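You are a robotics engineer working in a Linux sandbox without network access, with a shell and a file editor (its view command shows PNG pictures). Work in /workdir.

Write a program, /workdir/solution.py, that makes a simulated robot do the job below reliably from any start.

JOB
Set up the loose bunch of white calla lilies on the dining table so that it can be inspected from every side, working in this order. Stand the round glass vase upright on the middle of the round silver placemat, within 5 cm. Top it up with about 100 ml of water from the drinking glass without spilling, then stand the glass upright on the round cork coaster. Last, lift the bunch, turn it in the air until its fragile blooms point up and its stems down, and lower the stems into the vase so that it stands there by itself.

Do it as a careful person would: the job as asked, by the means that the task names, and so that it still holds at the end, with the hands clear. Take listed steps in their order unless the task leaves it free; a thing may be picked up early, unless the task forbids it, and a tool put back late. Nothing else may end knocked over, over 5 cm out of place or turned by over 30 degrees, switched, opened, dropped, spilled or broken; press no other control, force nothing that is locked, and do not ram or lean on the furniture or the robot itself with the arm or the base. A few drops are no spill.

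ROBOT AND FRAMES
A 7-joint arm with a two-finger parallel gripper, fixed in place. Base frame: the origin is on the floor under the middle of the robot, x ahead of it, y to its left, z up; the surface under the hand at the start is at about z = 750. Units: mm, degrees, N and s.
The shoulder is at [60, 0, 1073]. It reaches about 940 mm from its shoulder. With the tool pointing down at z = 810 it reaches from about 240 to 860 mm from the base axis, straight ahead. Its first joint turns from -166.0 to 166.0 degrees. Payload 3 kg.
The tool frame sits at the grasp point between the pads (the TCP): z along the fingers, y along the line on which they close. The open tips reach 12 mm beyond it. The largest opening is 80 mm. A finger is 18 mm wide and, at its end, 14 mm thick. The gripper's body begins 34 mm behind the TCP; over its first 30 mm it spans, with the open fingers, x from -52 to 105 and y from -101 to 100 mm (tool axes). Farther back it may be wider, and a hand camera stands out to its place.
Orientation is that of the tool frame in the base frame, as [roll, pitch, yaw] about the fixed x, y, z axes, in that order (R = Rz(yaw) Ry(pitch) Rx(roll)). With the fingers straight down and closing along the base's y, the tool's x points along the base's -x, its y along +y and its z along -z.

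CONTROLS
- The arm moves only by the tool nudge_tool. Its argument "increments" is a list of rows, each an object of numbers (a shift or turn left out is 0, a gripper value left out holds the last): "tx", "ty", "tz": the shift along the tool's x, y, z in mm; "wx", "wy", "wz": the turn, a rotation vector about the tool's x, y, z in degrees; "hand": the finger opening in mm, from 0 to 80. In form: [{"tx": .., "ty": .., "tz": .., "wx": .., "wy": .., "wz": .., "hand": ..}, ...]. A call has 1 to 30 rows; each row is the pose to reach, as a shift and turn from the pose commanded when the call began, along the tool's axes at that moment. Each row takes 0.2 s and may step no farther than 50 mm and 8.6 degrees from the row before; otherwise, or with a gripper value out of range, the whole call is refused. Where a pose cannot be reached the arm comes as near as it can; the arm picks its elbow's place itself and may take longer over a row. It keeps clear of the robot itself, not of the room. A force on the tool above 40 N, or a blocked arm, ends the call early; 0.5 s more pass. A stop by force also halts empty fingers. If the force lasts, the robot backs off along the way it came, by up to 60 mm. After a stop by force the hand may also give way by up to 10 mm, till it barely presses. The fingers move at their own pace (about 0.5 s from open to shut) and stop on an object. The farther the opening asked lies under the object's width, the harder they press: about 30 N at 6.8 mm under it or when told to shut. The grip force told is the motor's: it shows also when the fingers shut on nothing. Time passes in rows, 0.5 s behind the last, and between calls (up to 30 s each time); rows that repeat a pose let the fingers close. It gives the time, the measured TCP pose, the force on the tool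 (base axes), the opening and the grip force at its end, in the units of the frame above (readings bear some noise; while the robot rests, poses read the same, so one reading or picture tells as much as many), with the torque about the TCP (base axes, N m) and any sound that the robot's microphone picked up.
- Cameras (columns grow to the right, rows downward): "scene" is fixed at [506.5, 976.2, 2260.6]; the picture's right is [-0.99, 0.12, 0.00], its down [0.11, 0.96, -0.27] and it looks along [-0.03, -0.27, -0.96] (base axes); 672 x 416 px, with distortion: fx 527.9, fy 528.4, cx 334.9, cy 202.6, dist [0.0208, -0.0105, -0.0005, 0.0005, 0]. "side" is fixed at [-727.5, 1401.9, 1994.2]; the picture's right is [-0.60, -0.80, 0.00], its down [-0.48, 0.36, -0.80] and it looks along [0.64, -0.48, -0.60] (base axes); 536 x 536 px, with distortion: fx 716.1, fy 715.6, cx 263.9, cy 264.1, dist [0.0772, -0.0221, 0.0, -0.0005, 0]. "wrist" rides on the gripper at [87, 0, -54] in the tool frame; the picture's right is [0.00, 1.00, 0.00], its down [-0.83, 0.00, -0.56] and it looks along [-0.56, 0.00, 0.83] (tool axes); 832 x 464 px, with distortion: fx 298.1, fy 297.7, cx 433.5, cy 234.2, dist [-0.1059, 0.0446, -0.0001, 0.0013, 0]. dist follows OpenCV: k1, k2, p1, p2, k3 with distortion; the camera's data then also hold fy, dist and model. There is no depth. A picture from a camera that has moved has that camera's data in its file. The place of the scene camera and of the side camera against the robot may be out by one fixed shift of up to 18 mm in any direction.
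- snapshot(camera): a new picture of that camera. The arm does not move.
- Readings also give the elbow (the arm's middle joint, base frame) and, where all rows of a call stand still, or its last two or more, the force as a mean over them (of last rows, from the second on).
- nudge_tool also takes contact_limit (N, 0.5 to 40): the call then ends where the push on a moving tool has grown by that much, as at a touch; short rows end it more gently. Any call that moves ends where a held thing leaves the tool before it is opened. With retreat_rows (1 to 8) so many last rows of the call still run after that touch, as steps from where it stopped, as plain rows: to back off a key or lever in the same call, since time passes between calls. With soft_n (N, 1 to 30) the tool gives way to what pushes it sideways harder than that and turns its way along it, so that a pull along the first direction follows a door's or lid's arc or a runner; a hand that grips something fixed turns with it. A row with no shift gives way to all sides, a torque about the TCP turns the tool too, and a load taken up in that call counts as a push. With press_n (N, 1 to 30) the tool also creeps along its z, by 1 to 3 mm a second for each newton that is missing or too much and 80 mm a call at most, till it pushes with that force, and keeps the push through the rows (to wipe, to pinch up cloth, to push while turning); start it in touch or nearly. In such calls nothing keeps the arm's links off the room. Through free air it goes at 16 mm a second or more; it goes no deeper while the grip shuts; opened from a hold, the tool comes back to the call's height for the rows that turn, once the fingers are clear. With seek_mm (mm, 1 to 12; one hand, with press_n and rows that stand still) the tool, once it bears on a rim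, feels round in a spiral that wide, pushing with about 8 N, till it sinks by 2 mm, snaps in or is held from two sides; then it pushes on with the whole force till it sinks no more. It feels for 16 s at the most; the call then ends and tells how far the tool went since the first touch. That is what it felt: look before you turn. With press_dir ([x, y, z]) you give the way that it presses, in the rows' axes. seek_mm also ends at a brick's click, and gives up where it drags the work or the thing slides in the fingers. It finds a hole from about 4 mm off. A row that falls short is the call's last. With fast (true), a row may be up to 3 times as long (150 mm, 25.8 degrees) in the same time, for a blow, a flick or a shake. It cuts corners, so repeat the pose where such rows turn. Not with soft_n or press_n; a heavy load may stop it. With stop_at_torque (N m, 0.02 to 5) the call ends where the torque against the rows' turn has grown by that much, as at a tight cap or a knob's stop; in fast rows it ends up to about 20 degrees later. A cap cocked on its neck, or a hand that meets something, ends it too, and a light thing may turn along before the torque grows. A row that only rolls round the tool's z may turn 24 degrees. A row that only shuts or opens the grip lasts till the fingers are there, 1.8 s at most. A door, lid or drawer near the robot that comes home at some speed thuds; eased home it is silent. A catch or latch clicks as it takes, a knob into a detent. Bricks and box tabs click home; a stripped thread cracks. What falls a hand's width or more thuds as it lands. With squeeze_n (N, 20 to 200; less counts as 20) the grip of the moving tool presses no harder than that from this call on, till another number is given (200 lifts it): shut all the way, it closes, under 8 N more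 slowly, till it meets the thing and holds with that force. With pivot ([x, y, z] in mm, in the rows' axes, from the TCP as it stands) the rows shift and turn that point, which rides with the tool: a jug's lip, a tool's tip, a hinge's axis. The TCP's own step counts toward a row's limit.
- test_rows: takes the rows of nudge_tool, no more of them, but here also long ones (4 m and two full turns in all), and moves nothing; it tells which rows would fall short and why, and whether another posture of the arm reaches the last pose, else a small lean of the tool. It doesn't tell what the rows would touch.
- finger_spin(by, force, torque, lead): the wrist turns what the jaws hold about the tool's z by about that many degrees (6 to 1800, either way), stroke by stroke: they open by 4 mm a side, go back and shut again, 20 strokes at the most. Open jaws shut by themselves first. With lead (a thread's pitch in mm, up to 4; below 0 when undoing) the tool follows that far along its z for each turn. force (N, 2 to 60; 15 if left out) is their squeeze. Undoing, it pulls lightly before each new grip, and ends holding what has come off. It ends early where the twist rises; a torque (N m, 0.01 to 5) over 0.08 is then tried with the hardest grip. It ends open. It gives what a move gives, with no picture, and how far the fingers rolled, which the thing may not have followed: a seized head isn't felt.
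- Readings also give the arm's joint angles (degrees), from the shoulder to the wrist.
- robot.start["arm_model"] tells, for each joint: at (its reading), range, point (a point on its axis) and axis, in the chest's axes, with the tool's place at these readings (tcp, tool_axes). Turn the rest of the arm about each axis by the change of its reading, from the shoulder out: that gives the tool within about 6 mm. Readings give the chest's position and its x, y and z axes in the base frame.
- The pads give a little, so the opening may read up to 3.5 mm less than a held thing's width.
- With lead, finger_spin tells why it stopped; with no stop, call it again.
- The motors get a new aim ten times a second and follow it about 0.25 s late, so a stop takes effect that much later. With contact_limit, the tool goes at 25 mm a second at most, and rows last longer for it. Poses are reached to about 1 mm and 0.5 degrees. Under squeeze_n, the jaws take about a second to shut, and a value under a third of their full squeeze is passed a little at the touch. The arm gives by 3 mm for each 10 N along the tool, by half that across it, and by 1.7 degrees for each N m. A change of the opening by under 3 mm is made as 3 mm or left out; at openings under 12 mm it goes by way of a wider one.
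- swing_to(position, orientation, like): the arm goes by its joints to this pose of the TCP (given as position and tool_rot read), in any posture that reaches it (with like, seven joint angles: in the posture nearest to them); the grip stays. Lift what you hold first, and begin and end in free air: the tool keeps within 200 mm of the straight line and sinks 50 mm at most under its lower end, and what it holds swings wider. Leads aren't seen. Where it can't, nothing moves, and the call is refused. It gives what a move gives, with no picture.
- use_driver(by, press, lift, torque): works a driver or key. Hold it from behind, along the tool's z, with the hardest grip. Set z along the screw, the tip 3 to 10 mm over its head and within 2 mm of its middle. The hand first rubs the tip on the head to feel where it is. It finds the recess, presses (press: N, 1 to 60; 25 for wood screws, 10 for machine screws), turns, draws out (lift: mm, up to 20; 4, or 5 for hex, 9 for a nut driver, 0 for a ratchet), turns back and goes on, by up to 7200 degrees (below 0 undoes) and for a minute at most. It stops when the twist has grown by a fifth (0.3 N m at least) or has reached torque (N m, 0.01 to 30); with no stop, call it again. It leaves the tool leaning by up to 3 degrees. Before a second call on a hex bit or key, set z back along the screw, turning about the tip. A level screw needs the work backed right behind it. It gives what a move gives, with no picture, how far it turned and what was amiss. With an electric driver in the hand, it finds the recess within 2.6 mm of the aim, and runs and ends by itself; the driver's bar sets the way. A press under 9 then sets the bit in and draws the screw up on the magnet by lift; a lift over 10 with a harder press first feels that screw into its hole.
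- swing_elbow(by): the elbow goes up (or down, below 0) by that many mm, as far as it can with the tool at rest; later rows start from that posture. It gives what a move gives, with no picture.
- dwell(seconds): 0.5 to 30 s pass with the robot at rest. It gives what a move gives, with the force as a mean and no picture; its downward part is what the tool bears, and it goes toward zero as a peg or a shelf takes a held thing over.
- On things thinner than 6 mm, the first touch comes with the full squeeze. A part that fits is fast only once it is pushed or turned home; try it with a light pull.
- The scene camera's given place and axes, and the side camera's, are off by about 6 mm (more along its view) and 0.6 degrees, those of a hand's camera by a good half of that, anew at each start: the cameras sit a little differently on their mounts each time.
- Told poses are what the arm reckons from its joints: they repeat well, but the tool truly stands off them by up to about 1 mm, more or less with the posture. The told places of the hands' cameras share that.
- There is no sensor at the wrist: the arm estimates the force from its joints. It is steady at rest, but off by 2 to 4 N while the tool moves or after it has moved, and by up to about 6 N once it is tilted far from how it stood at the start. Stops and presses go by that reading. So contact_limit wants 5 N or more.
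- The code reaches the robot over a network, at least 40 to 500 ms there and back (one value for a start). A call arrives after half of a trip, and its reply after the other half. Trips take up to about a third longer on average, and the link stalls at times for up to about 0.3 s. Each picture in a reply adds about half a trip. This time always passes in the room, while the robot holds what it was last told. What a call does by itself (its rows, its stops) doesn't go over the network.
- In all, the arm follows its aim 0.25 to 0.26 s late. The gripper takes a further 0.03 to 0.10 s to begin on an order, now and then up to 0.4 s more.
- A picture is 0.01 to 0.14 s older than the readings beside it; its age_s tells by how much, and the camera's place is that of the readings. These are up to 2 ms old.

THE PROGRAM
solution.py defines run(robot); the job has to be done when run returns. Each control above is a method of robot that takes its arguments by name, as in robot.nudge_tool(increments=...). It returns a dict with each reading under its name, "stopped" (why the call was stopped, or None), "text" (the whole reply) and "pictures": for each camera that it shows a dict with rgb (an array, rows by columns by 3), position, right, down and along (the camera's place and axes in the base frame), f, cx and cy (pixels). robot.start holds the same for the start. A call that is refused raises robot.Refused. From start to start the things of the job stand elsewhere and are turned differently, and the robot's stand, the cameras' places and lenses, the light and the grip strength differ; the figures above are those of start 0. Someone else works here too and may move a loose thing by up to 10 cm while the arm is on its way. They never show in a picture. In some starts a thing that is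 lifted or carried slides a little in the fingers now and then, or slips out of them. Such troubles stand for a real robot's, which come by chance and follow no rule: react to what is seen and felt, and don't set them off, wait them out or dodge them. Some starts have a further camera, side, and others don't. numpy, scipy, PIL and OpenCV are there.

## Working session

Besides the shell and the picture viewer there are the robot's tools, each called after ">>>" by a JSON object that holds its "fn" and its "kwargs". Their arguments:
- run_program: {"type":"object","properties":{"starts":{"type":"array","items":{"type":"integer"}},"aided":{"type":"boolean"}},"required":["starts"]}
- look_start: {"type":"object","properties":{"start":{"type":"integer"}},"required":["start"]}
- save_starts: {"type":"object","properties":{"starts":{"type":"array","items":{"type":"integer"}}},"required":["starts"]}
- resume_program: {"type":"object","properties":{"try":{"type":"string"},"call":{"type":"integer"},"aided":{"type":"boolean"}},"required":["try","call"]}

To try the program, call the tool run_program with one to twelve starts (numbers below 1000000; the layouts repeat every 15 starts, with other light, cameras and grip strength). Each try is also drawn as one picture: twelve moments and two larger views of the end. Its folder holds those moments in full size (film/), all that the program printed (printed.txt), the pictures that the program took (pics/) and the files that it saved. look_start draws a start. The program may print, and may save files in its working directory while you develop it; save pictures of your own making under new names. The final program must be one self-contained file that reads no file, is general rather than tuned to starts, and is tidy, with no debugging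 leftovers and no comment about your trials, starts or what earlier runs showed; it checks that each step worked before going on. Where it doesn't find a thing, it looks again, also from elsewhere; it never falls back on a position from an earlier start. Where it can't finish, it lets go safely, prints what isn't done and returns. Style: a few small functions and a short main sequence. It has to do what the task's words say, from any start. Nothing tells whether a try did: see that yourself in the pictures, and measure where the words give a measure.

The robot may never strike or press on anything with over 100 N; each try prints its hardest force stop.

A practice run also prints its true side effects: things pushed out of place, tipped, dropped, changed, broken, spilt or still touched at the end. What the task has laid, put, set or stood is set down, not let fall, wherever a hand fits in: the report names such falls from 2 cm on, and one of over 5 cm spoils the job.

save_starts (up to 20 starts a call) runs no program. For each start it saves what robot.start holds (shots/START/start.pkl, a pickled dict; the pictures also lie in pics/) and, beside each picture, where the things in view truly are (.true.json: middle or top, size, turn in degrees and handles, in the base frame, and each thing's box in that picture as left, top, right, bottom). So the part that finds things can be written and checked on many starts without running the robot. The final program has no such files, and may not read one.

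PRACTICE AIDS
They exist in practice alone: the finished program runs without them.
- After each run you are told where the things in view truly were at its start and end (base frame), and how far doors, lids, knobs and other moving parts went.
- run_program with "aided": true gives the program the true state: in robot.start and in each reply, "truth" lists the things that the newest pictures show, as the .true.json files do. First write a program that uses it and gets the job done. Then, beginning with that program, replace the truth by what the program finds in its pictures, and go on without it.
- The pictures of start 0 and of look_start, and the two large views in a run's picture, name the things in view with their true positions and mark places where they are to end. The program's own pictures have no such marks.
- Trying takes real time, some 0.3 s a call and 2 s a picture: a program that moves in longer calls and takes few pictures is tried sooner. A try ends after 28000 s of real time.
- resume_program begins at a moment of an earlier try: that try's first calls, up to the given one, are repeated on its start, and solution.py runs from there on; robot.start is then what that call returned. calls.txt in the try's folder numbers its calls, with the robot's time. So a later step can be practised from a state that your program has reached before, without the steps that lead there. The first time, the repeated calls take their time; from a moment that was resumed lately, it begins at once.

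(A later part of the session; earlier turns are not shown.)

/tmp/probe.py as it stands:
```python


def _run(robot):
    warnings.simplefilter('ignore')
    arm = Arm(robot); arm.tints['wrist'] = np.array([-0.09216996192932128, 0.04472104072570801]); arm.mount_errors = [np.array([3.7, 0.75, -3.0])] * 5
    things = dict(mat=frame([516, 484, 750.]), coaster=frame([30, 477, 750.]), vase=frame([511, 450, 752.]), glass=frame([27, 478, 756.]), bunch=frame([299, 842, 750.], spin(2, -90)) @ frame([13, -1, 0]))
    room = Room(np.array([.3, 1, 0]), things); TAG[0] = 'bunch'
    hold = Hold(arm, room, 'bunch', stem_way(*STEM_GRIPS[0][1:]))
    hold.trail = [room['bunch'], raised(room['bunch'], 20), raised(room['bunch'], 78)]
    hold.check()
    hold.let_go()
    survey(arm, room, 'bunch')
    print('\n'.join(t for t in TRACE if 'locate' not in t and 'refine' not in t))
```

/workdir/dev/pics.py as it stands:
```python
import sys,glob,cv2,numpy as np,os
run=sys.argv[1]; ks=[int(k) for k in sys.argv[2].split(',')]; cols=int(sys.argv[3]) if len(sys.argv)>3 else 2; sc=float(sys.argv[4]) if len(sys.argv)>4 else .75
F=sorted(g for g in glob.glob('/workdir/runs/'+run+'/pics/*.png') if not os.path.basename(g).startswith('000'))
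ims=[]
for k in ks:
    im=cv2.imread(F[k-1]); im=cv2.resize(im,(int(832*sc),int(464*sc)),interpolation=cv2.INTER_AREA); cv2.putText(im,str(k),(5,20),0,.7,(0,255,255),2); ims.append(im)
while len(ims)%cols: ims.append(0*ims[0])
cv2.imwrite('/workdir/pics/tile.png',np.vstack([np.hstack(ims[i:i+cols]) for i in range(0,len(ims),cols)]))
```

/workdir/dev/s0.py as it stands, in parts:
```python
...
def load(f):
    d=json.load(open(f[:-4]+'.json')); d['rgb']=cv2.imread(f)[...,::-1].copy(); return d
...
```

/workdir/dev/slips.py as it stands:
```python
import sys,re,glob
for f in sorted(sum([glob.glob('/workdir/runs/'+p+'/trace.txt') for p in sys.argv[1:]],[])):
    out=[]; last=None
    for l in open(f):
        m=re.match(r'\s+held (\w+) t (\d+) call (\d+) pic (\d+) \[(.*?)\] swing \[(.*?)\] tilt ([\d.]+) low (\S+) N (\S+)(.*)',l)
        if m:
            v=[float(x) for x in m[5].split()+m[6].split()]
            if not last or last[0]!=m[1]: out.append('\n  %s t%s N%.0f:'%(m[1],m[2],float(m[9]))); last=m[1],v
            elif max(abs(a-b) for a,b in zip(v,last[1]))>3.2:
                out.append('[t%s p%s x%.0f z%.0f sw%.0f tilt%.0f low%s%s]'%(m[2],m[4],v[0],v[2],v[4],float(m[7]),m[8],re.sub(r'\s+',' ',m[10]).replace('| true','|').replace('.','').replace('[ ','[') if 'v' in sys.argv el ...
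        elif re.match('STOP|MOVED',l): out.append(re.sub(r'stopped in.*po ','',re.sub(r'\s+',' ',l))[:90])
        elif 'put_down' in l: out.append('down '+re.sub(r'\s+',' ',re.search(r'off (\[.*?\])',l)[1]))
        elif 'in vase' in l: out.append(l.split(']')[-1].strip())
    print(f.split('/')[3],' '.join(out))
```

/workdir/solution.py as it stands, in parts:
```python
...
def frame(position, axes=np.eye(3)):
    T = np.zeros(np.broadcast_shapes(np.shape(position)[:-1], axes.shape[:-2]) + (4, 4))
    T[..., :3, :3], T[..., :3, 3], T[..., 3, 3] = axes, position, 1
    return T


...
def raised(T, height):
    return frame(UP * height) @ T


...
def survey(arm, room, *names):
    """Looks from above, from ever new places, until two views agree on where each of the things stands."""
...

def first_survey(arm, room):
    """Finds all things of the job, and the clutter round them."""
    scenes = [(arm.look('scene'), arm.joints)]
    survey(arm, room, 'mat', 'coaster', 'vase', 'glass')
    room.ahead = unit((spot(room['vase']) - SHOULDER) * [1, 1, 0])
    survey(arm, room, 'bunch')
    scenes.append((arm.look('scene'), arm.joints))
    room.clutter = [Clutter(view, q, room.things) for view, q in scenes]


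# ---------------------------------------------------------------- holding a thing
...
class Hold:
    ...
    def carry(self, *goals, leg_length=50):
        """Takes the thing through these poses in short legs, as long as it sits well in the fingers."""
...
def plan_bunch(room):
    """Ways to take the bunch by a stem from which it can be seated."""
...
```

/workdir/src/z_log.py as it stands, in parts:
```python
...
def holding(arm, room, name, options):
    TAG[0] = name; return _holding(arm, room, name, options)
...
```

>>> {"fn": "run_program", "kwargs": {"starts": [22,27,29,31,32,35,43,44], "aided": true}}

```text
start 22: the program ran to its end; ended at 1069 s after 512 calls; force stops 0; side effects: none; picture: runs/043_start22/film.png
truly, at the start (base frame, mm): glass vase middle [210.0, 500.0, 805.0], turned -90.0 degrees; round placemat middle [516.0, 484.0, 751.0], turned -90.0 degrees; drinking glass middle [58.0, 333.0, 805.0], turned -18.0 degrees; cork coaster middle [30.0, 477.0, 753.0], turned -11.0 degrees; calla lily bunch middle [299.0, 842.0, 903.0], turned -90.0 degrees; glass vase top [210.0, 500.0, 757.0], turned -90.0 degrees
truly, at the end (base frame, mm): glass vase middle [512.0, 449.0, 806.0], turned -118.0 degrees; round placemat middle [516.0, 484.0, 751.0], turned -90.0 degrees; drinking glass middle [31.0, 478.0, 811.0], turned -25.0 degrees; cork coaster middle [30.0, 477.0, 753.0], turned -11.0 degrees; calla lily bunch middle [269.0, 879.0, 863.0], turned -128.0 degrees; glass vase top [512.0, 449.0, 759.0], turned -118.0 degrees
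truly, parts that move: dial turns from 0 (shut) to 355 (open) degrees: 0 at the start, 0 to 0 on the way, 0 at the end; escape key slides from 0 (shut) to 2 (open) mm: -0 at the start, -0 to -0 on the way, -0 at the end; grave key slides from 0 (shut) to 2 (open) mm: -0 at the start, -0 to -0 on the way, -0 at the end; dim key slides from 0 (shut) to 2 (open) mm: -0 at the start, -0 to -0 on the way, -0 at the end; 1 key slides from 0 (shut) to 2 (open) mm: -0 at the start, -0 to -0 on the way, -0 at the end; tab key slides from 0 (shut) to 2 (open) mm: -0 at the start, -0 to -0 on the way, -0 at the end; bright key slides from 0 (shut) to 2 (open) mm: -0 at the start, -0 to -0 on the way, -0 at the end; 2 key slides from 0 (shut) to 2 (open) mm: -0 at the start, -0 to -0 on the way, -0 at the end
STOP bunch 445.9 stopped in row 5: the held thing left the tool; the commanded pose is now the measured one [274. 826. 904.] [-0.6, -1.0, -4.1]
Trying again: the hand fell short.
Trying again: the bunch is no longer where it was.
Trying again: the bunch is not to be seen standing anywhere.
Trying again: the bunch is no longer where it was.
Trying again: the bunch is not to be seen standing anywhere.
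Trying again: the bunch is no longer where it was.
Trying again: the bunch is no longer where it was.
Trying again: the bunch is no longer where it was.
Trying again: the bunch is not to be seen standing anywhere.
Trying again: the bunch is no longer where it was.
Not done: stand the bunch in the vase
water [151, 53] slip {'vase': '0mm 0°', 'glass': '11mm 2°', 'bunch': '18mm 35°'} pics 194

start 27: the program ran to its end; ended at 364 s after 225 calls; force stops 0; side effects: none; picture: runs/043_start27/film.png
truly, at the start (base frame, mm): glass vase middle [750.0, 160.0, 805.0], turned 0.0 degrees; round placemat middle [766.0, 466.0, 751.0], turned 0.0 degrees; drinking glass middle [944.0, -27.0, 805.0], turned 171.0 degrees; cork coaster middle [828.0, -59.0, 753.0], turned -165.0 degrees; calla lily bunch middle [408.0, 249.0, 903.0], turned 0.0 degrees; glass vase top [750.0, 160.0, 757.0], turned 0.0 degrees; notebook middle [570.0, -190.0, 756.0], turned -80.0 degrees
truly, at the end (base frame, mm): glass vase middle [753.0, 442.0, 806.0], turned 23.0 degrees; round placemat middle [766.0, 466.0, 751.0], turned 0.0 degrees; drinking glass middle [828.0, -56.0, 811.0], turned -147.0 degrees; cork coaster middle [828.0, -59.0, 753.0], turned -165.0 degrees; calla lily bunch middle [751.0, 433.0, 912.0], turned 78.0 degrees; glass vase top [753.0, 442.0, 759.0], turned 23.0 degrees; pen middle [715.0, -170.0, 755.0], turned 102.0 degrees; dial middle [940.0, -190.0, 798.0], turned to 0.0 degrees (shut 0.0, open 355.0); mobile phone middle [825.0, -200.0, 754.0], turned -69.0 degrees; kitchen timer middle [940.0, -190.0, 767.0], turned -90.0 degrees; notebook middle [570.0, -190.0, 756.0], turned -80.0 degrees; water jug middle [880.0, -420.0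, 855.0], turned -160.0 degrees
truly, parts that move: dial turns from 0 (shut) to 355 (open) degrees: 0 at the start, 0 to 0 on the way, 0 at the end; escape key slides from 0 (shut) to 2 (open) mm: -0 at the start, -0 to -0 on the way, -0 at the end; grave key slides from 0 (shut) to 2 (open) mm: -0 at the start, -0 to -0 on the way, -0 at the end; dim key slides from 0 (shut) to 2 (open) mm: -0 at the start, -0 to -0 on the way, -0 at the end; 1 key slides from 0 (shut) to 2 (open) mm: -0 at the start, -0 to -0 on the way, -0 at the end; tab key slides from 0 (shut) to 2 (open) mm: -0 at the start, -0 to -0 on the way, -0 at the end; bright key slides from 0 (shut) to 2 (open) mm: -0 at the start, -0 to -0 on the way, -0 at the end; 2 key slides from 0 (shut) to 2 (open) mm: -0 at the start, -0 to -0 on the way, -0 at the end
Done; 100 ml went into the vase.
water [153, 53] slip {'vase': '0mm 0°', 'glass': '2mm 1°', 'bunch': '0mm 5°'} pics 89

start 29: the program ran to its end; ended at 323 s after 218 calls; force stops 0; side effects: none; picture: runs/043_start29/film.png
truly, at the start (base frame, mm): glass vase middle [160.0, 500.0, 805.0], turned -90.0 degrees; round placemat middle [466.0, 484.0, 751.0], turned -90.0 degrees; drinking glass middle [151.0, 372.0, 805.0], turned -176.0 degrees; cork coaster middle [29.0, 334.0, 753.0], turned 156.0 degrees; calla lily bunch middle [249.0, 842.0, 903.0], turned -90.0 degrees; glass vase top [160.0, 500.0, 757.0], turned -90.0 degrees
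truly, at the end (base frame, mm): glass vase middle [471.0, 456.0, 806.0], turned -121.0 degrees; round placemat middle [466.0, 484.0, 751.0], turned -90.0 degrees; drinking glass middle [23.0, 330.0, 811.0], turned -144.0 degrees; cork coaster middle [29.0, 334.0, 753.0], turned 155.0 degrees; calla lily bunch middle [467.0, 470.0, 911.0], turned -70.0 degrees; glass vase top [471.0, 456.0, 759.0], turned -121.0 degrees
truly, parts that move: dial turns from 0 (shut) to 355 (open) degrees: 0 at the start, 0 to 0 on the way, 0 at the end; escape key slides from 0 (shut) to 2 (open) mm: -0 at the start, -0 to -0 on the way, -0 at the end; grave key slides from 0 (shut) to 2 (open) mm: -0 at the start, -0 to -0 on the way, -0 at the end; dim key slides from 0 (shut) to 2 (open) mm: -0 at the start, -0 to -0 on the way, -0 at the end; 1 key slides from 0 (shut) to 2 (open) mm: -0 at the start, -0 to -0 on the way, -0 at the end; tab key slides from 0 (shut) to 2 (open) mm: -0 at the start, -0 to -0 on the way, -0 at the end; bright key slides from 0 (shut) to 2 (open) mm: -0 at the start, -0 to -0 on the way, -0 at the end; 2 key slides from 0 (shut) to 2 (open) mm: -0 at the start, -0 to -0 on the way, -0 at the end
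Done; 96 ml went into the vase.
water [150, 53] slip {'vase': '0mm 0°', 'glass': '4mm 1°', 'bunch': '0mm 4°'} pics 86

start 31: the program ran to its end; ended at 369 s after 235 calls; force stops 0; side effects: none; picture: runs/043_start31/film.png
truly, at the start (base frame, mm): glass vase middle [260.0, 550.0, 805.0], turned -90.0 degrees; round placemat middle [566.0, 534.0, 751.0], turned -90.0 degrees; drinking glass middle [262.0, 411.0, 805.0], turned 7.0 degrees; cork coaster middle [93.0, 424.0, 753.0], turned 134.0 degrees; calla lily bunch middle [349.0, 892.0, 903.0], turned -90.0 degrees; glass vase top [260.0, 550.0, 757.0], turned -90.0 degrees
truly, at the end (base frame, mm): glass vase middle [560.0, 494.0, 806.0], turned -115.0 degrees; round placemat middle [566.0, 534.0, 751.0], turned -90.0 degrees; drinking glass middle [93.0, 426.0, 811.0], turned 7.0 degrees; cork coaster middle [93.0, 424.0, 753.0], turned 134.0 degrees; calla lily bunch middle [552.0, 507.0, 911.0], turned -70.0 degrees; glass vase top [560.0, 494.0, 759.0], turned -115.0 degrees
truly, parts that move: laptop lid turns from 0 (shut) to 105 (open) degrees: 101.5 at the start, 101.5 to 101.5 on the way, 101.5 at the end; dial turns from 0 (shut) to 355 (open) degrees: 0 at the start, 0 to 0 on the way, 0 at the end; escape key slides from 0 (shut) to 2 (open) mm: -0 at the start, -0 to -0 on the way, -0 at the end; grave key slides from 0 (shut) to 2 (open) mm: -0 at the start, -0 to -0 on the way, -0 at the end; dim key slides from 0 (shut) to 2 (open) mm: -0 at the start, -0 to -0 on the way, -0 at the end; 1 key slides from 0 (shut) to 2 (open) mm: -0 at the start, -0 to -0 on the way, -0 at the end; tab key slides from 0 (shut) to 2 (open) mm: -0 at the start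, -0 to -0 on the way, -0 at the end; bright key slides from 0 (shut) to 2 (open) mm: -0 at the start, -0 to -0 on the way, -0 at the end
Trying again: there is no clear way.
Trying again: there is no clear way.
Done; 99 ml went into the vase.
water [140, 41] slip {'vase': '0mm 0°', 'glass': '2mm 0°', 'bunch': '0mm 5°'} pics 91

start 32: the program ran to its end; ended at 367 s after 214 calls; force stops 0; side effects: none; picture: runs/043_start32/film.png
truly, at the start (base frame, mm): glass vase middle [210.0, 500.0, 805.0], turned -90.0 degrees; round placemat middle [516.0, 484.0, 751.0], turned -90.0 degrees; drinking glass middle [44.0, 427.0, 805.0], turned -70.0 degrees; cork coaster middle [120.0, 286.0, 753.0], turned -64.0 degrees; calla lily bunch middle [299.0, 842.0, 903.0], turned -90.0 degrees; glass vase top [210.0, 500.0, 757.0], turned -90.0 degrees; pen middle [-120.0, 535.0, 755.0], turned 12.0 degrees
truly, at the end (base frame, mm): glass vase middle [516.0, 452.0, 806.0], turned -119.0 degrees; round placemat middle [516.0, 484.0, 751.0], turned -90.0 degrees; drinking glass middle [118.0, 284.0, 811.0], turned -71.0 degrees; cork coaster middle [120.0, 286.0, 753.0], turned -64.0 degrees; calla lily bunch middle [510.0, 463.0, 911.0], turned -69.0 degrees; glass vase top [516.0, 452.0, 759.0], turned -119.0 degrees
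truly, parts that move: dial turns from 0 (shut) to 355 (open) degrees: 0 at the start, 0 to 0 on the way, 0 at the end; escape key slides from 0 (shut) to 2 (open) mm: -0 at the start, -0 to -0 on the way, -0 at the end; grave key slides from 0 (shut) to 2 (open) mm: -0 at the start, -0 to -0 on the way, -0 at the end; 1 key slides from 0 (shut) to 2 (open) mm: -0 at the start, -0 to -0 on the way, -0 at the end; tab key slides from 0 (shut) to 2 (open) mm: -0 at the start, -0 to -0 on the way, -0 at the end; 2 key slides from 0 (shut) to 2 (open) mm: -0 at the start, -0 to -0 on the way, -0 at the end; caps lock key slides from 0 (shut) to 2 (open) mm: -0 at the start, -0 to -0 on the way, -0 at the end; Q key slides from 0 (shut) to 2 (open) mm: -0 at the start, -0 to -0 on the way, -0 at the end
Done; 97 ml went into the vase.
water [145, 47] slip {'vase': '0mm 0°', 'glass': '2mm 0°', 'bunch': '0mm 4°'} pics 84

start 35: the program ran to its end; ended at 429 s after 231 calls; force stops 0; side effects: none; picture: runs/043_start35/film.png
truly, at the start (base frame, mm): glass vase middle [500.0, -160.0, 805.0], turned 180.0 degrees; round placemat middle [484.0, -466.0, 751.0], turned -180.0 degrees; drinking glass middle [354.0, -152.0, 805.0], turned 58.0 degrees; cork coaster middle [341.0, 45.0, 753.0], turned 174.0 degrees; calla lily bunch middle [842.0, -249.0, 903.0], turned 180.0 degrees; glass vase top [500.0, -160.0, 757.0], turned 180.0 degrees
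truly, at the end (base frame, mm): glass vase middle [448.0, -472.0, 806.0], turned 150.0 degrees; round placemat middle [484.0, -466.0, 751.0], turned 180.0 degrees; drinking glass middle [341.0, 37.0, 811.0], turned 100.0 degrees; cork coaster middle [341.0, 45.0, 753.0], turned 174.0 degrees; calla lily bunch middle [460.0, -463.0, 911.0], turned -160.0 degrees; glass vase top [448.0, -472.0, 759.0], turned 150.0 degrees; dial middle [310.0, 190.0, 798.0], turned to 0.0 degrees (shut 0.0, open 355.0); kitchen timer middle [310.0, 190.0, 767.0], turned 90.0 degrees; mobile phone middle [425.0, 200.0, 754.0], turned 111.0 degrees; pen middle [535.0, 170.0, 755.0], turned -78.0 degrees; water jug middle [370.0, 420.0, 855.0], turned 20.0 degrees; notebook middle [680.0, 190.0, 756.0], turned 100.0 degrees
truly, parts that move: dial turns from 0 (shut) to 355 (open) degrees: 0 at the start, 0 to 0 on the way, 0 at the end; escape key slides from 0 (shut) to 2 (open) mm: -0 at the start, -0 to -0 on the way, -0 at the end; grave key slides from 0 (shut) to 2 (open) mm: -0 at the start, -0 to -0 on the way, -0 at the end; dim key slides from 0 (shut) to 2 (open) mm: -0 at the start, -0 to -0 on the way, -0 at the end; 1 key slides from 0 (shut) to 2 (open) mm: -0 at the start, -0 to -0 on the way, -0 at the end; tab key slides from 0 (shut) to 2 (open) mm: -0 at the start, -0 to -0 on the way, -0 at the end; bright key slides from 0 (shut) to 2 (open) mm: -0 at the start, -0 to -0 on the way, -0 at the end; 2 key slides from 0 (shut) to 2 (open) mm: -0 at the start, -0 to -0 on the way, -0 at the end
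Done; 105 ml went into the vase.
water [141, 36] slip {'vase': '0mm 0°', 'glass': '4mm 0°', 'bunch': '0mm 3°'} pics 90

start 43: the program ran to its end; ended at 373 s after 250 calls; force stops 0; side effects: none; picture: runs/043_start43/film.png
truly, at the start (base frame, mm): glass vase middle [260.0, 500.0, 805.0], turned -90.0 degrees; round placemat middle [566.0, 484.0, 751.0], turned -90.0 degrees; drinking glass middle [114.0, 465.0, 805.0], turned 114.0 degrees; cork coaster middle [148.0, 284.0, 753.0], turned -136.0 degrees; calla lily bunch middle [349.0, 842.0, 903.0], turned -90.0 degrees; glass vase top [260.0, 500.0, 757.0], turned -90.0 degrees; pen middle [-70.0, 535.0, 755.0], turned 12.0 degrees; mobile phone middle [-100.0, 425.0, 754.0], turned -159.0 degrees; dial middle [-90.0, 310.0, 798.0], turned to 0.0 degrees (shut 0.0, open 355.0); notebook middle [-90.0, 680.0, 756.0], turned -170.0 degrees; kitchen timer middle [-90.0, 310.0, 767.0], turned 180.0 degrees; water jug middle [-320.0, 370.0, 855.0], turned 110.0 degrees
truly, at the end (base frame, mm): glass vase middle [574.0, 449.0, 806.0], turned -115.0 degrees; round placemat middle [566.0, 484.0, 751.0], turned -90.0 degrees; drinking glass middle [149.0, 283.0, 811.0], turned 114.0 degrees; cork coaster middle [148.0, 284.0, 753.0], turned -136.0 degrees; calla lily bunch middle [574.0, 465.0, 911.0], turned -69.0 degrees; glass vase top [574.0, 449.0, 759.0], turned -115.0 degrees; dial middle [-90.0, 310.0, 798.0], turned to 0.0 degrees (shut 0.0, open 355.0); kitchen timer middle [-90.0, 310.0, 767.0], turned 180.0 degrees; mobile phone middle [-100.0, 425.0, 754.0], turned -159.0 degrees; pen middle [-70.0, 535.0, 755.0], turned 12.0 degrees
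truly, parts that move: dial turns from 0 (shut) to 355 (open) degrees: 0 at the start, 0 to 0 on the way, 0 at the end; escape key slides from 0 (shut) to 2 (open) mm: -0 at the start, -0 to -0 on the way, -0 at the end; grave key slides from 0 (shut) to 2 (open) mm: -0 at the start, -0 to -0 on the way, -0 at the end; dim key slides from 0 (shut) to 2 (open) mm: -0 at the start, -0 to -0 on the way, -0 at the end; 1 key slides from 0 (shut) to 2 (open) mm: -0 at the start, -0 to -0 on the way, -0 at the end; tab key slides from 0 (shut) to 2 (open) mm: -0 at the start, -0 to -0 on the way, -0 at the end; bright key slides from 0 (shut) to 2 (open) mm: -0 at the start, -0 to -0 on the way, -0 at the end; 2 key slides from 0 (shut) to 2 (open) mm: -0 at the start, -0 to -0 on the way, -0 at the end
Done; 97 ml went into the vase.
water [152, 55] slip {'vase': '0mm 0°', 'glass': '2mm 0°', 'bunch': '0mm 6°'} pics 98

start 44: the program ran to its end; ended at 384 s after 224 calls; force stops 0; side effects: none; picture: runs/043_start44/film.png
truly, at the start (base frame, mm): glass vase middle [160.0, 500.0, 805.0], turned -90.0 degrees; round placemat middle [466.0, 484.0, 751.0], turned -90.0 degrees; drinking glass middle [151.0, 372.0, 805.0], turned -176.0 degrees; cork coaster middle [29.0, 334.0, 753.0], turned 156.0 degrees; calla lily bunch middle [249.0, 842.0, 903.0], turned -90.0 degrees; glass vase top [160.0, 500.0, 757.0], turned -90.0 degrees; dial middle [-190.0, 310.0, 798.0], turned to 0.0 degrees (shut 0.0, open 355.0); pen middle [-170.0, 535.0, 755.0], turned 12.0 degrees; mobile phone middle [-200.0, 425.0, 754.0], turned -159.0 degrees; kitchen timer middle [-190.0, 310.0, 767.0], turned 180.0 degrees
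truly, at the end (base frame, mm): glass vase middle [460.0, 450.0, 806.0], turned -121.0 degrees; round placemat middle [466.0, 484.0, 751.0], turned -90.0 degrees; drinking glass middle [25.0, 331.0, 811.0], turned 178.0 degrees; cork coaster middle [29.0, 334.0, 753.0], turned 156.0 degrees; calla lily bunch middle [461.0, 465.0, 911.0], turned -90.0 degrees; glass vase top [460.0, 450.0, 759.0], turned -121.0 degrees
truly, parts that move: dial turns from 0 (shut) to 355 (open) degrees: 0 at the start, 0 to 0 on the way, 0 at the end; escape key slides from 0 (shut) to 2 (open) mm: -0 at the start, -0 to -0 on the way, -0 at the end; grave key slides from 0 (shut) to 2 (open) mm: -0 at the start, -0 to -0 on the way, -0 at the end; dim key slides from 0 (shut) to 2 (open) mm: -0 at the start, -0 to -0 on the way, -0 at the end; 1 key slides from 0 (shut) to 2 (open) mm: -0 at the start, -0 to -0 on the way, -0 at the end; tab key slides from 0 (shut) to 2 (open) mm: -0 at the start, -0 to -0 on the way, -0 at the end; bright key slides from 0 (shut) to 2 (open) mm: -0 at the start, -0 to -0 on the way, -0 at the end; 2 key slides from 0 (shut) to 2 (open) mm: -0 at the start, -0 to -0 on the way, -0 at the end
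Trying again: the glass has slipped in the fingers.
Done; 98 ml went into the vase.
water [138, 39] slip {'vase': '0mm 0°', 'glass': '3mm 0°', 'bunch': '0mm 6°'} pics 85
```

```bash
cd /workdir; grep -v "locate\|refine" runs/043_start22/trace.txt | grep -A32 -m1 "held bunch" | cut -c1-200; python3 dev/slips.py '043_*' | cut -c1-230 | grep -v "vase t"
```

```text
   held bunch t 410 call 210 pic 86 [ 47.   39.5 122. ] swing [ 4. -3.  0.] tilt 2.0 low -2 N 28.1 | true 0 -3.0 err [-1.  1. -3.]
  best_of 5.6 cpu 1
   held bunch t 414 call 212 pic 87 [ 47.   39.5 122. ] swing [ 4. -2. -0.] tilt 0.7 low 22 N 27.7 | true 2 14.0 err [-0.  1. -1.]
   held bunch t 417 call 214 pic 88 [ 44.9  45.6 138.5] swing [ -3.8 -53.8 -25.2] tilt 58.1 low 74 N 28.3 | true 57 -148.0 err [-1. -2. -1.]
   held bunch t 425 call 216 pic 89 [ 44.9  45.6 138.5] swing [ -4.  -52.9 -25.1] tilt 53.7 low 47 N 28.1 | true 53 -164.0 err [-2. -1.  0.]
   held bunch t 428 call 218 pic 90 [ 44.9  45.6 138.5] swing [ -4.  -52.9 -25.1] tilt 53.9 low 53 N 27.8 | true 54 -159.0 err [-2. -1.  1.]
STOP bunch 433.5 stopped in row 18: the force on the tool changed by as much as was asked; the commanded po [242. 887. 911.] [2.1, -0.6, -4.3]
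   held bunch t 438 call 221 pic 91 [ 44.5  45.9 139.1] swing [-14.7 -40.1  -2.9] tilt 38.5 low 18 N 27.8 | true 39 -146.0 err [-4. -1.  0.]
   held bunch t 443 call 223 pic 92 [ 44.5  45.9 139.1] swing [-18.9 -29.2  -1.1] tilt 29.2 low 12 N 28.1 | true 29 -111.0 err [-3.  1. -2.]
STOP bunch 445.9 stopped in row 5: the held thing left the tool; the commanded pose is now the measured one [274. 826. 904.] [-0.6, -1.0, -4.1]
survey t 476.4 pic 94 ma -2,-4 co 2,0 va 1,-0 gl -1,1 cpu 1
survey t 516.1 pic 101 bu 1,-16 -44° cpu 11
travel t 526.5 best 10.9 az -172 grip [-16.  52. 123.] [ 22.  28.  41.  99.  62.  54. -73.]
survey t 537.0 pic 104 ma -2,1 co 1,0 va 1,-0 gl -2,1 cpu 1
survey t 608.5 pic 116 ma -4,-2 co 1,2 va 1,-1 gl -2,0 cpu 1
swing off [ 13.  -0. -13.   0.  -0.  -0.   0.]
survey t 648.0 pic 124 bu 2,8 -52° cpu 14
travel t 658.4 best 11.0 az -180 grip [-16.  52. 123.] [ 22.  25.  45. 104.  70.  41. -74.]
  again pic 125 bu -9,10 -49°
  again pic 126 bu -9,11 -51°
survey t 685.2 pic 129 ma -4,0 co 2,1 va 0,-0 gl -1,1 cpu 1
swing off [-6. -0.  7.  0. -1.  0.  1.]
survey t 748.3 pic 141 ma 0,0 co 2,-0 va 1,0 gl -2,1 cpu 1
survey t 781.0 pic 147 bu -0,-9 -47° cpu 10
travel t 790.7 best 10.9 az -175 grip [-16.  52. 123.] [ 14.  30.  53. 103.  61.  44. -72.]
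survey t 801.7 pic 150 ma -4,-0 co 1,-0 va 1,-0 gl -1,0 cpu 1
survey t 834.9 pic 156 bu -31,16 -70° cpu 9
  best_of 0.0 cpu 1
travel t 846.9 best 7.2 az 162 grip [-18.  49. 123.] [   2.   37.   78.  114.  125.   27. -159.]
  again pic 157 bu -31,16 -70°
survey t 870.6 pic 160 ma 0,-0 co 2,1 va 1,-0 gl -1,1 cpu 1
survey t 911.2 pic 167 bu -35,23 -46° cpu 13
travel t 919.5 best 11.0 az -174 grip [-16.  52. 123.] [ 33.  26.  34.  99.  69.  48. -73.]
043_start22 
  glass t163 N28: [t187 p35 x-3 z59 sw-4 tilt1 low29] [t203 p40 x-3 z67 sw-6 tilt0 low23] [t235 p49 x-4 z67 sw-3 tilt48 low110] down [ 0.6 0.7 -0.6] 
  bunch t410 N28: [t417 p88 x45 z138 sw-54 tilt58 low74] STOP bunch 433.5 [242. 887. 911.] [2.1, -0.6, -4.3]  [t438 p91 x44 z139 sw-40 tilt38 low18] [t443 p92 x44 z139 sw-29 tilt29 low12] STOP bunch 445.9 stopped in row 5: the hel
043_start27 
  glass t117 N40: down [ 0.5 0.2 -0.8] 
  bunch t292 N40: [t307 p79 x-14 z122 sw1 tilt5 low136] down [-0.3 -0. 0.1] lean 2
043_start29 
  glass t103 N38: [t144 p40 x-9 z56 sw4 tilt45 low107] [t184 p51 x-9 z54 sw0 tilt4 low31] down [ 0.3 0.2 -1.1] 
  bunch t261 N38: down [-0. 0.2 -1.8] lean 0
043_start31 
  glass t110 N44: down [-0.3 -0.3 -1.2] 
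  bunch t272 N44: down [ 1.4 1.3 -1.4] lean 1 lean 1 lean 1
043_start32 
  glass t112 N35: down [-0.6 -0. -1.3] 
  bunch t297 N35: down [ 0.7 -0.4 -0.2] lean 0
043_start35 
  glass t133 N40: [t224 p47 x-6 z52 sw0 tilt1 low33] down [ 0.4 -0.1 -0.5] 
  bunch t351 N39: down [-0.2 0.5 -1.5] lean 0
043_start43 
  glass t115 N28: down [-0.4 0.4 -1. ] 
  bunch t307 N28: down [ 1.2 2.5 -0.9] lean 0
043_start44 
  glass t109 N35: [t111 p23 x-7 z75 sw0 tilt0 low9] down [-0.1 0.7 -0.4] [t162 p31 x-5 z57 sw0 tilt0 low-0] [t202 p45 x-8 z58 sw-0 tilt72 low135] down [ 0.1 -0.1 -0.4] 
  bunch t317 N36: down [2.7 1.4 0. ] lean 0
```

```bash
cd /workdir; python3 dev/pics.py 043_start22 87,88,90,91,92,100,101,99 2 0.72; python3 - <<'E'
import pickle
L=pickle.load(open('/workdir/runs/043_start22/log.pkl','rb'))
for i in list(range(85,95)):
    l=L[i]; print(i+1,l['time'],l['gap'],l['p'],l['rot'],{k:l['truth']['bunch'].get(k) for k in ('centre','tilt','yaw')})
E
```

```text
86 409.7 9.2 [335.8, 781.8, 871.7] [-55.3, -65.1, -13.9] {'centre': [292.0, 838.0, 903.0], 'tilt': 0, 'yaw': -86.0}
87 413.6 9.2 [336.2, 783.3, 893.4] [-54.5, -63.4, -18.0] {'centre': [297.0, 841.0, 926.0], 'tilt': 2, 'yaw': -89.0}
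88 417.2 15.7 [335.6, 782.4, 951.6] [-55.1, -64.2, -17.6] {'centre': [302.0, 822.0, 898.0], 'tilt': 57, 'yaw': -101.0}
89 425.4 15.7 [237.2, 879.2, 930.5] [-50.9, -61.1, -18.1] {'centre': [200.0, 919.0, 880.0], 'tilt': 53, 'yaw': -96.0}
90 427.9 15.4 [243.6, 883.6, 935.9] [-51.7, -61.2, -23.5] {'centre': [211.0, 927.0, 885.0], 'tilt': 54, 'yaw': -103.0}
91 437.7 10.9 [265.0, 863.7, 912.4] [-50.1, -60.9, -24.7] {'centre': [231.0, 920.0, 880.0], 'tilt': 39, 'yaw': -102.0}
92 443.0 10.9 [275.0, 831.6, 910.8] [-47.7, -61.2, -27.1] {'centre': [248.0, 895.0, 892.0], 'tilt': 29, 'yaw': -105.0}
93 472.8 26.0 [299.6, 544.5, 1037.1] [175.4, -25.5, -94.1] {'centre': [269.0, 879.0, 863.0], 'tilt': 50, 'yaw': -128.0}
94 476.4 26.0 [444.1, 461.1, 1049.1] [165.8, -21.0, -101.7] {'centre': [269.0, 879.0, 863.0], 'tilt': 50, 'yaw': -128.0}
95 482.2 26.0 [300.1, 728.9, 1152.3] [177.8, 16.5, -128.8] {'centre': [269.0, 879.0, 863.0], 'tilt': 50, 'yaw': -128.0}
```

View /workdir/pics/tile.png

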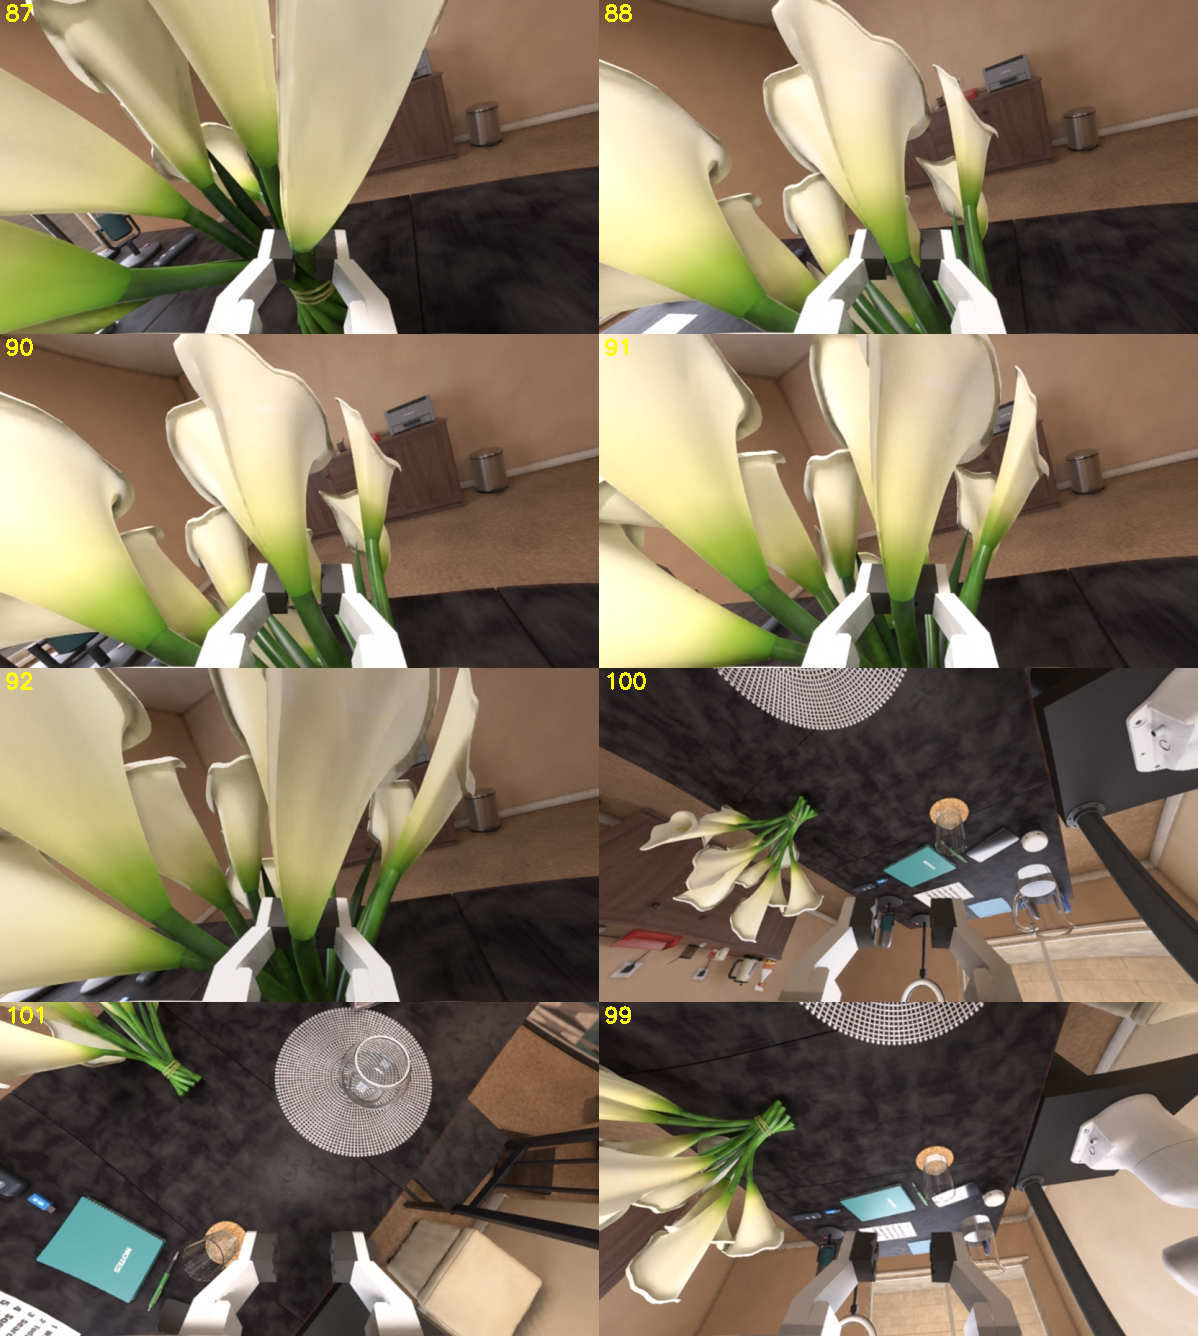

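```bash
cd /workdir; python3 - <<'E'
s=open('/tmp/probe.py').read()
s=s[:s.index("    survey(arm, room, 'bunch')")]+'''    first_survey(arm, room)
    for k in range(4):
        try:
            with holding(arm, room, 'bunch', plan_bunch(room)) as hold:
                b = room['bunch']
                hold.carry(raised(b, 20), raised(b, 137), frame([40, -60, 0]) @ raised(b, 137), raised(b, 137), leg_length=110)
        except Trouble as t:
            print('trouble', t)
        survey(arm, room, 'bunch')
'''
open('/tmp/probe2.py','w').write(s)
E
cat src/[a-y]_*.py src/z_log.py /tmp/probe2.py > solution.py
```

```text
(no output)
```

>>> {"fn": "resume_program", "kwargs": {"try": "036_start22", "call": 229, "aided": true}}

```text
start 22: the program crashed; ended at 739 s after 135 calls; force stops 0; side effects: none; picture: runs/044_start22/film.png
truly, at the start (base frame, mm): glass vase middle [210.0, 500.0, 805.0], turned -90.0 degrees; round placemat middle [516.0, 484.0, 751.0], turned -90.0 degrees; drinking glass middle [58.0, 333.0, 805.0], turned -18.0 degrees; cork coaster middle [30.0, 477.0, 753.0], turned -11.0 degrees; calla lily bunch middle [299.0, 842.0, 903.0], turned -90.0 degrees; glass vase top [210.0, 500.0, 757.0], turned -90.0 degrees
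truly, at the end (base frame, mm): glass vase middle [511.0, 450.0, 806.0], turned -119.0 degrees; round placemat middle [516.0, 484.0, 751.0], turned -90.0 degrees; drinking glass middle [27.0, 478.0, 811.0], turned -24.0 degrees; cork coaster middle [30.0, 477.0, 753.0], turned -11.0 degrees; calla lily bunch middle [41.0, 675.0, 866.0], turned -52.0 degrees; glass vase top [511.0, 450.0, 759.0], turned -119.0 degrees; dial middle [-140.0, 310.0, 798.0], turned to 0.0 degrees (shut 0.0, open 355.0); pen middle [-120.0, 535.0, 755.0], turned 12.0 degrees; mobile phone middle [-150.0, 425.0, 754.0], turned -159.0 degrees; kitchen timer middle [-140.0, 310.0, 767.0], turned 180.0 degrees; notebook middle [-140.0, 680.0, 756.0], turned -170.0 degrees; water jug middle [-370.0, 370.0, 855.0], turned 110.0 degrees
truly, parts that move: laptop lid turns from 0 (shut) to 105 (open) degrees: 101.5 at the start, 101.5 to 101.5 on the way, 101.5 at the end; escape key slides from 0 (shut) to 2 (open) mm: -0 at the start, -0 to -0 on the way, -0 at the end; clicker next button slides from 0 (shut) to 2 (open) mm: -0 at the start, -0 to -0 on the way, -0 at the end; clicker back button slides from 0 (shut) to 2 (open) mm: -0 at the start, -0 to -0 on the way, -0 at the end; dim key slides from 0 (shut) to 2 (open) mm: -0 at the start, -0 to -0 on the way, -0 at the end; bright key slides from 0 (shut) to 2 (open) mm: -0 at the start, -0 to -0 on the way, -0 at the end; mute key slides from 0 (shut) to 2 (open) mm: -0 at the start, -0 to -0 on the way, -0 at the end; record key slides from 0 (shut) to 2 (open) mm: -0 at the start, -0 to -0 on the way, -0 at the end
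trouble the hand fell short
Traceback (most recent call last):
  File "solution.py", line 1400, in run
    _run(Spy(robot)); print('water', WATER, 'slip', SLIP, 'pics', len(LOG))
    ~~~~^^^^^^^^^^^^
  File "solution.py", line 1422, in _run
    survey(arm, room, 'bunch')
    ~~~~~~^^^^^^^^^^^^^^^^^^^^
  File "solution.py", line 1375, in g
    t = time.process_time(); r = f(*a, **k); after(r, time.process_time() - t, *a); return r
                                 ~^^^^^^^^^
  File "solution.py", line 904, in survey
    raise Trouble(f'the {missing[0]} is not to be seen standing anywhere')
<run_path>.Trouble: the bunch is not to be seen standing anywhere
```

```bash
cd /workdir; grep -v "locate\|refine\|again" runs/044_start22/trace.txt | sed -n '9,40p' | cut -c1-170; python3 - <<'E'
import pickle
L=pickle.load(open('/workdir/runs/044_start22/log.pkl','rb'))
for i,l in enumerate(L):
    if 7<l['gap']<22 and i>8: print(i+1,l['time'],l['gap'],l['p'],{k:l['truth']['bunch'].get(k) for k in ('centre','tilt','yaw')})
E
```

```text
   held bunch t 482 call 15 pic 7 [ 43.9  46.7 143.1] swing [ 1.5 -9.1 -1.2] tilt 3.5 low -4 N 28.4 | true 2 -12.0 err [ 6. -2. -5.]
bunch put_down t 482.1 az -92 off [ 3.6  6.2 -0.6] [-0.2, -2.0, 2.2]
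survey t 511.7 pic 10 ma -4,0 co 1,0 va 2,-2 gl -2,1 cpu 1
survey t 520.2 pic 12 bu -0,0 -1° cpu 1
travel t 536.8 best 7.5 az -84 grip [ 47.  40. 123.] [ 19.  28.  37.  97.  62.  58. -90.]
   held bunch t 559 call 54 pic 19 [ 46.7  41.  124.8] swing [-3. -2. -1.] tilt 3.2 low 1 N 27.9 | true 0 -3.0 err [ 3. -3.  1.]
   held bunch t 562 call 56 pic 20 [ 46.7  41.  124.8] swing [-3. -2. -1.] tilt 0.5 low 19 N 28.2 | true 4 1.0 err [ 2. -3.  2.]
   held bunch t 566 call 58 pic 21 [ 46.7  41.  124.8] swing [-3. -2. -1.] tilt 0.2 low 79 N 28.6 | true 3 62.0 err [ 3. -3.  2.]
   held bunch t 569 call 60 pic 22 [ 46.7  41.  124.8] swing [-5.1  7.  -1.7] tilt 7.9 low 130 N 28.2 | true 10 86.0 err [ 2. -3.  1.]
   held bunch t 573 call 62 pic 23 [ 46.7  41.  124.8] swing [-5.1  7.  -1.7] tilt 3.0 low 140 N 27.5 | true 5 117.0 err [ 2. -4.  1.]
   held bunch t 577 call 64 pic 24 [ 46.7  41.  124.8] swing [-5.1  7.  -0.7] tilt 2.8 low 140 N 28.0 | true 5 117.0 err [ 2. -3.  0.]
   held bunch t 581 call 66 pic 25 [ 46.7  41.  124.8] swing [-5.1  7.  -1.7] tilt 3.2 low 140 N 28.1 | true 5 116.0 err [ 2. -3.  1.]
   held bunch t 585 call 68 pic 26 [ 46.7  41.  124.8] swing [-5.1  7.  -1.7] tilt 3.1 low 140 N 27.6 | true 5 117.0 err [ 2. -2.  1.]
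   held bunch t 589 call 70 pic 27 [ 46.7  41.  124.8] swing [-5.1  6.  -1.8] tilt 2.2 low 82 N 28.1 | true 5 58.0 err [ 3. -3.  2.]
   held bunch t 594 call 72 pic 28 [ 46.7  41.  124.8] swing [-5.1  7.  -1.7] tilt 3.2 low 21 N 27.4 | true 5 -3.0 err [ 2. -3.  0.]
bunch put_down t 598.4 az -80 off [-2.   6.1  4.2] [0.4, -0.9, 1.4]
survey t 626.9 pic 30 bu -1,1 0° cpu 2
travel t 634.2 best 7.1 az -79 grip [ 47.  40. 123.] [ 19.  34.  37.  89.  55.  64. -88.]
   held bunch t 657 call 102 pic 36 [ 46.9  40.7 123.9] swing [-3. -1. -1.] tilt 2.2 low 1 N 28.0 | true 0 -3.0 err [ 2. -2.  1.]
   held bunch t 660 call 104 pic 37 [ 45.8  43.2 132. ] swing [-13.1   8.1  -6.7] tilt 8.2 low 5 N 28.0 | true 10 -43.0 err [ 4. -6.  2.]
   held bunch t 670 call 107 pic 38 [ 45.8  43.2 132. ] swing [-12.2   8.   -5.6] tilt 4.8 low 2 N 28.4 | true 6 -26.0 err [ 6. -4.  0.]
   held bunch t 672 call 109 pic 39 [ 45.7  43.5 132.9] swing [-12.3   7.9  -4.6] tilt 3.9 low 2 N 28.6 | true 6 -26.0 err [ 6. -4.  0.]
bunch put_down t 672.2 az -67 off [-2.5  4.5  5. ] [3.0, -3.7, 7.6]
swing off [ 2. -1. -8. -0.  7.  1. -1.]
19 559.4 9.2 [339.6, 783.1, 873.1] {'centre': [289.0, 838.0, 903.0], 'tilt': 0, 'yaw': -82.0}
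20 562.0 9.2 [338.8, 782.8, 894.4] {'centre': [290.0, 841.0, 920.0], 'tilt': 4, 'yaw': -83.0}
21 565.6 9.2 [339.0, 783.7, 953.7] {'centre': [290.0, 842.0, 980.0], 'tilt': 3, 'yaw': -84.0}
22 569.1 9.2 [339.9, 782.9, 1012.0] {'centre': [286.0, 840.0, 1029.0], 'tilt': 10, 'yaw': -80.0}
23 572.9 9.2 [380.9, 726.4, 1017.7] {'centre': [328.0, 783.0, 1041.0], 'tilt': 5, 'yaw': -80.0}
24 576.9 9.2 [341.2, 787.4, 1017.5] {'centre': [289.0, 843.0, 1042.0], 'tilt': 5, 'yaw': -80.0}
25 580.9 9.2 [381.7, 726.4, 1017.7] {'centre': [329.0, 782.0, 1041.0], 'tilt': 5, 'yaw': -80.0}
26 584.9 9.2 [340.7, 787.0, 1017.5] {'centre': [288.0, 842.0, 1041.0], 'tilt': 5, 'yaw': -80.0}
27 589.3 9.2 [338.8, 787.7, 959.1] {'centre': [286.0, 843.0, 983.0], 'tilt': 5, 'yaw': -80.0}
28 593.9 9.2 [336.2, 788.8, 899.3] {'centre': [284.0, 845.0, 923.0], 'tilt': 5, 'yaw': -80.0}
36 657.0 9.5 [340.3, 779.5, 872.9] {'centre': [286.0, 829.0, 903.0], 'tilt': 0, 'yaw': -76.0}
37 659.7 9.5 [338.8, 779.6, 894.2] {'centre': [270.0, 823.0, 904.0], 'tilt': 10, 'yaw': -67.0}
38 669.8 9.2 [355.7, 784.2, 888.1] {'centre': [280.0, 813.0, 904.0], 'tilt': 6, 'yaw': -55.0}
39 672.2 9.2 [355.9, 784.1, 887.9] {'centre': [281.0, 813.0, 904.0], 'tilt': 6, 'yaw': -56.0}
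```

```bash
cd /workdir; sed -n '338,350p' runs/044_start22/calls.txt; python3 - <<'E'
import pickle
L=pickle.load(open('/workdir/runs/044_start22/log.pkl','rb'))
for i in (35,38,39,40):
    l=L[i]; print(i+1,l['time'],l['gap'],l['p'],l['q'],{k:l['truth']['bunch'].get(k) for k in ('centre','tilt','yaw')})
E
ls runs/044_start22/film; grep -c . runs/044_start22/calls.txt
```

```text
338 672.7 s snapshot
339 675.6 s nudge_tool
340 677.0 s nudge_tool
341 682.9 s swing_to
342 685.0 s swing_to
343 685.5 s snapshot
344 688.0 s swing_to
345 690.0 s swing_to
346 690.5 s snapshot
347 695.1 s swing_to
348 695.7 s snapshot
349 700.1 s snapshot
350 704.1 s swing_to
36 657.0 9.5 [340.3, 779.5, 872.9] [33.8, 80.7, 48.1, 60.4, 61.6, 54.0, -113.5] {'centre': [286.0, 829.0, 903.0], 'tilt': 0, 'yaw': -76.0}
39 672.2 9.2 [355.9, 784.1, 887.9] [46.1, 93.6, 44.7, 25.4, 52.5, 73.9, -94.2] {'centre': [281.0, 813.0, 904.0], 'tilt': 6, 'yaw': -56.0}
40 685.0 26.3 [396.5, 655.5, 1165.7] [34.6, 61.3, 49.0, 30.9, 14.2, 102.2, -22.5] {'centre': [41.0, 675.0, 866.0], 'tilt': 129, 'yaw': -52.0}
41 690.0 26.3 [218.0, 751.2, 1096.1] [88.3, 32.7, -4.8, 75.6, -36.8, 61.3, -92.8] {'centre': [41.0, 675.0, 866.0], 'tilt': 129, 'yaw': -52.0}
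00_441s.png
01_466s.png
02_492s.png
03_501s.png
04_522s.png
05_552s.png
06_615s.png
07_649s.png
08_685s.png
09_700s.png
10_738s.png
11_739s.png
364
```

```bash
cd /workdir; grep "survey\|vase put\|again pic . \|in vase" runs/043_start31/trace.txt | cut -c1-120; python3 - <<'E'
import pickle
L=pickle.load(open('/workdir/runs/043_start31/log.pkl','rb')); last=None
for i,l in enumerate(L):
    c=l['truth'].get('vase',{}).get('centre')
    if c!=last: print(i+1,l['tag'],l['time'],c)
    last=c
E
grep -h "survey.* ma " runs/04[3]*/trace.txt runs/036*/trace.txt | sed 's/.* ma \([-0-9]*\),\([-0-9]*\).*/\1 \2/' | python3 -c "
import sys,numpy as np
a=np.loadtxt(sys.stdin); r=np.hypot(*a.T); print(len(a),a.mean(0),a.std(0),np.percentile(r,[50,90,100]))"
```

```text
survey t 6.5 pic 7 ma -2,-6 co -0,-4 va 0,-3 gl 1,-5 cpu 4
survey t 17.7 pic 10 bu 1,-2 -0° cpu 4
vase put_down t 59.8 az 45 off [-0.2  0.4  0.8] [2.2, 0.5, 2.6]
survey t 71.5 pic 16 ma -0,4 co 0,2 va -0,1 gl -0,0 cpu 1
survey t 82.0 pic 18 bu 0,-2 -0° cpu 1
survey t 236.0 pic 61 ma -3,-5 co 2,-4 va -1,-3 gl -1,-3 cpu 1
survey t 244.7 pic 63 bu 1,0 -0° cpu 1
in vase True [558. 494. 759.] lean 1
survey t 337.6 pic 83 ma -4,2 co 4,-0 gl -0,1 cpu 1
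in vase True [559. 492. 759.] lean 1
survey t 351.7 pic 87 ma -2,4 co 2,-0 gl -0,1 cpu 1
in vase True [559. 492. 759.] lean 1
survey t 368.2 pic 91 ma -1,1 co 2,0 gl -0,1 cpu 1
1  0.0 [260.0, 550.0, 805.0]
15 vase 69.3 [560.0, 494.0, 806.0]
75 [-1.18666667  0.48      ] [2.33634092 2.74886643] [3.60555128 6.         8.06225775]
```

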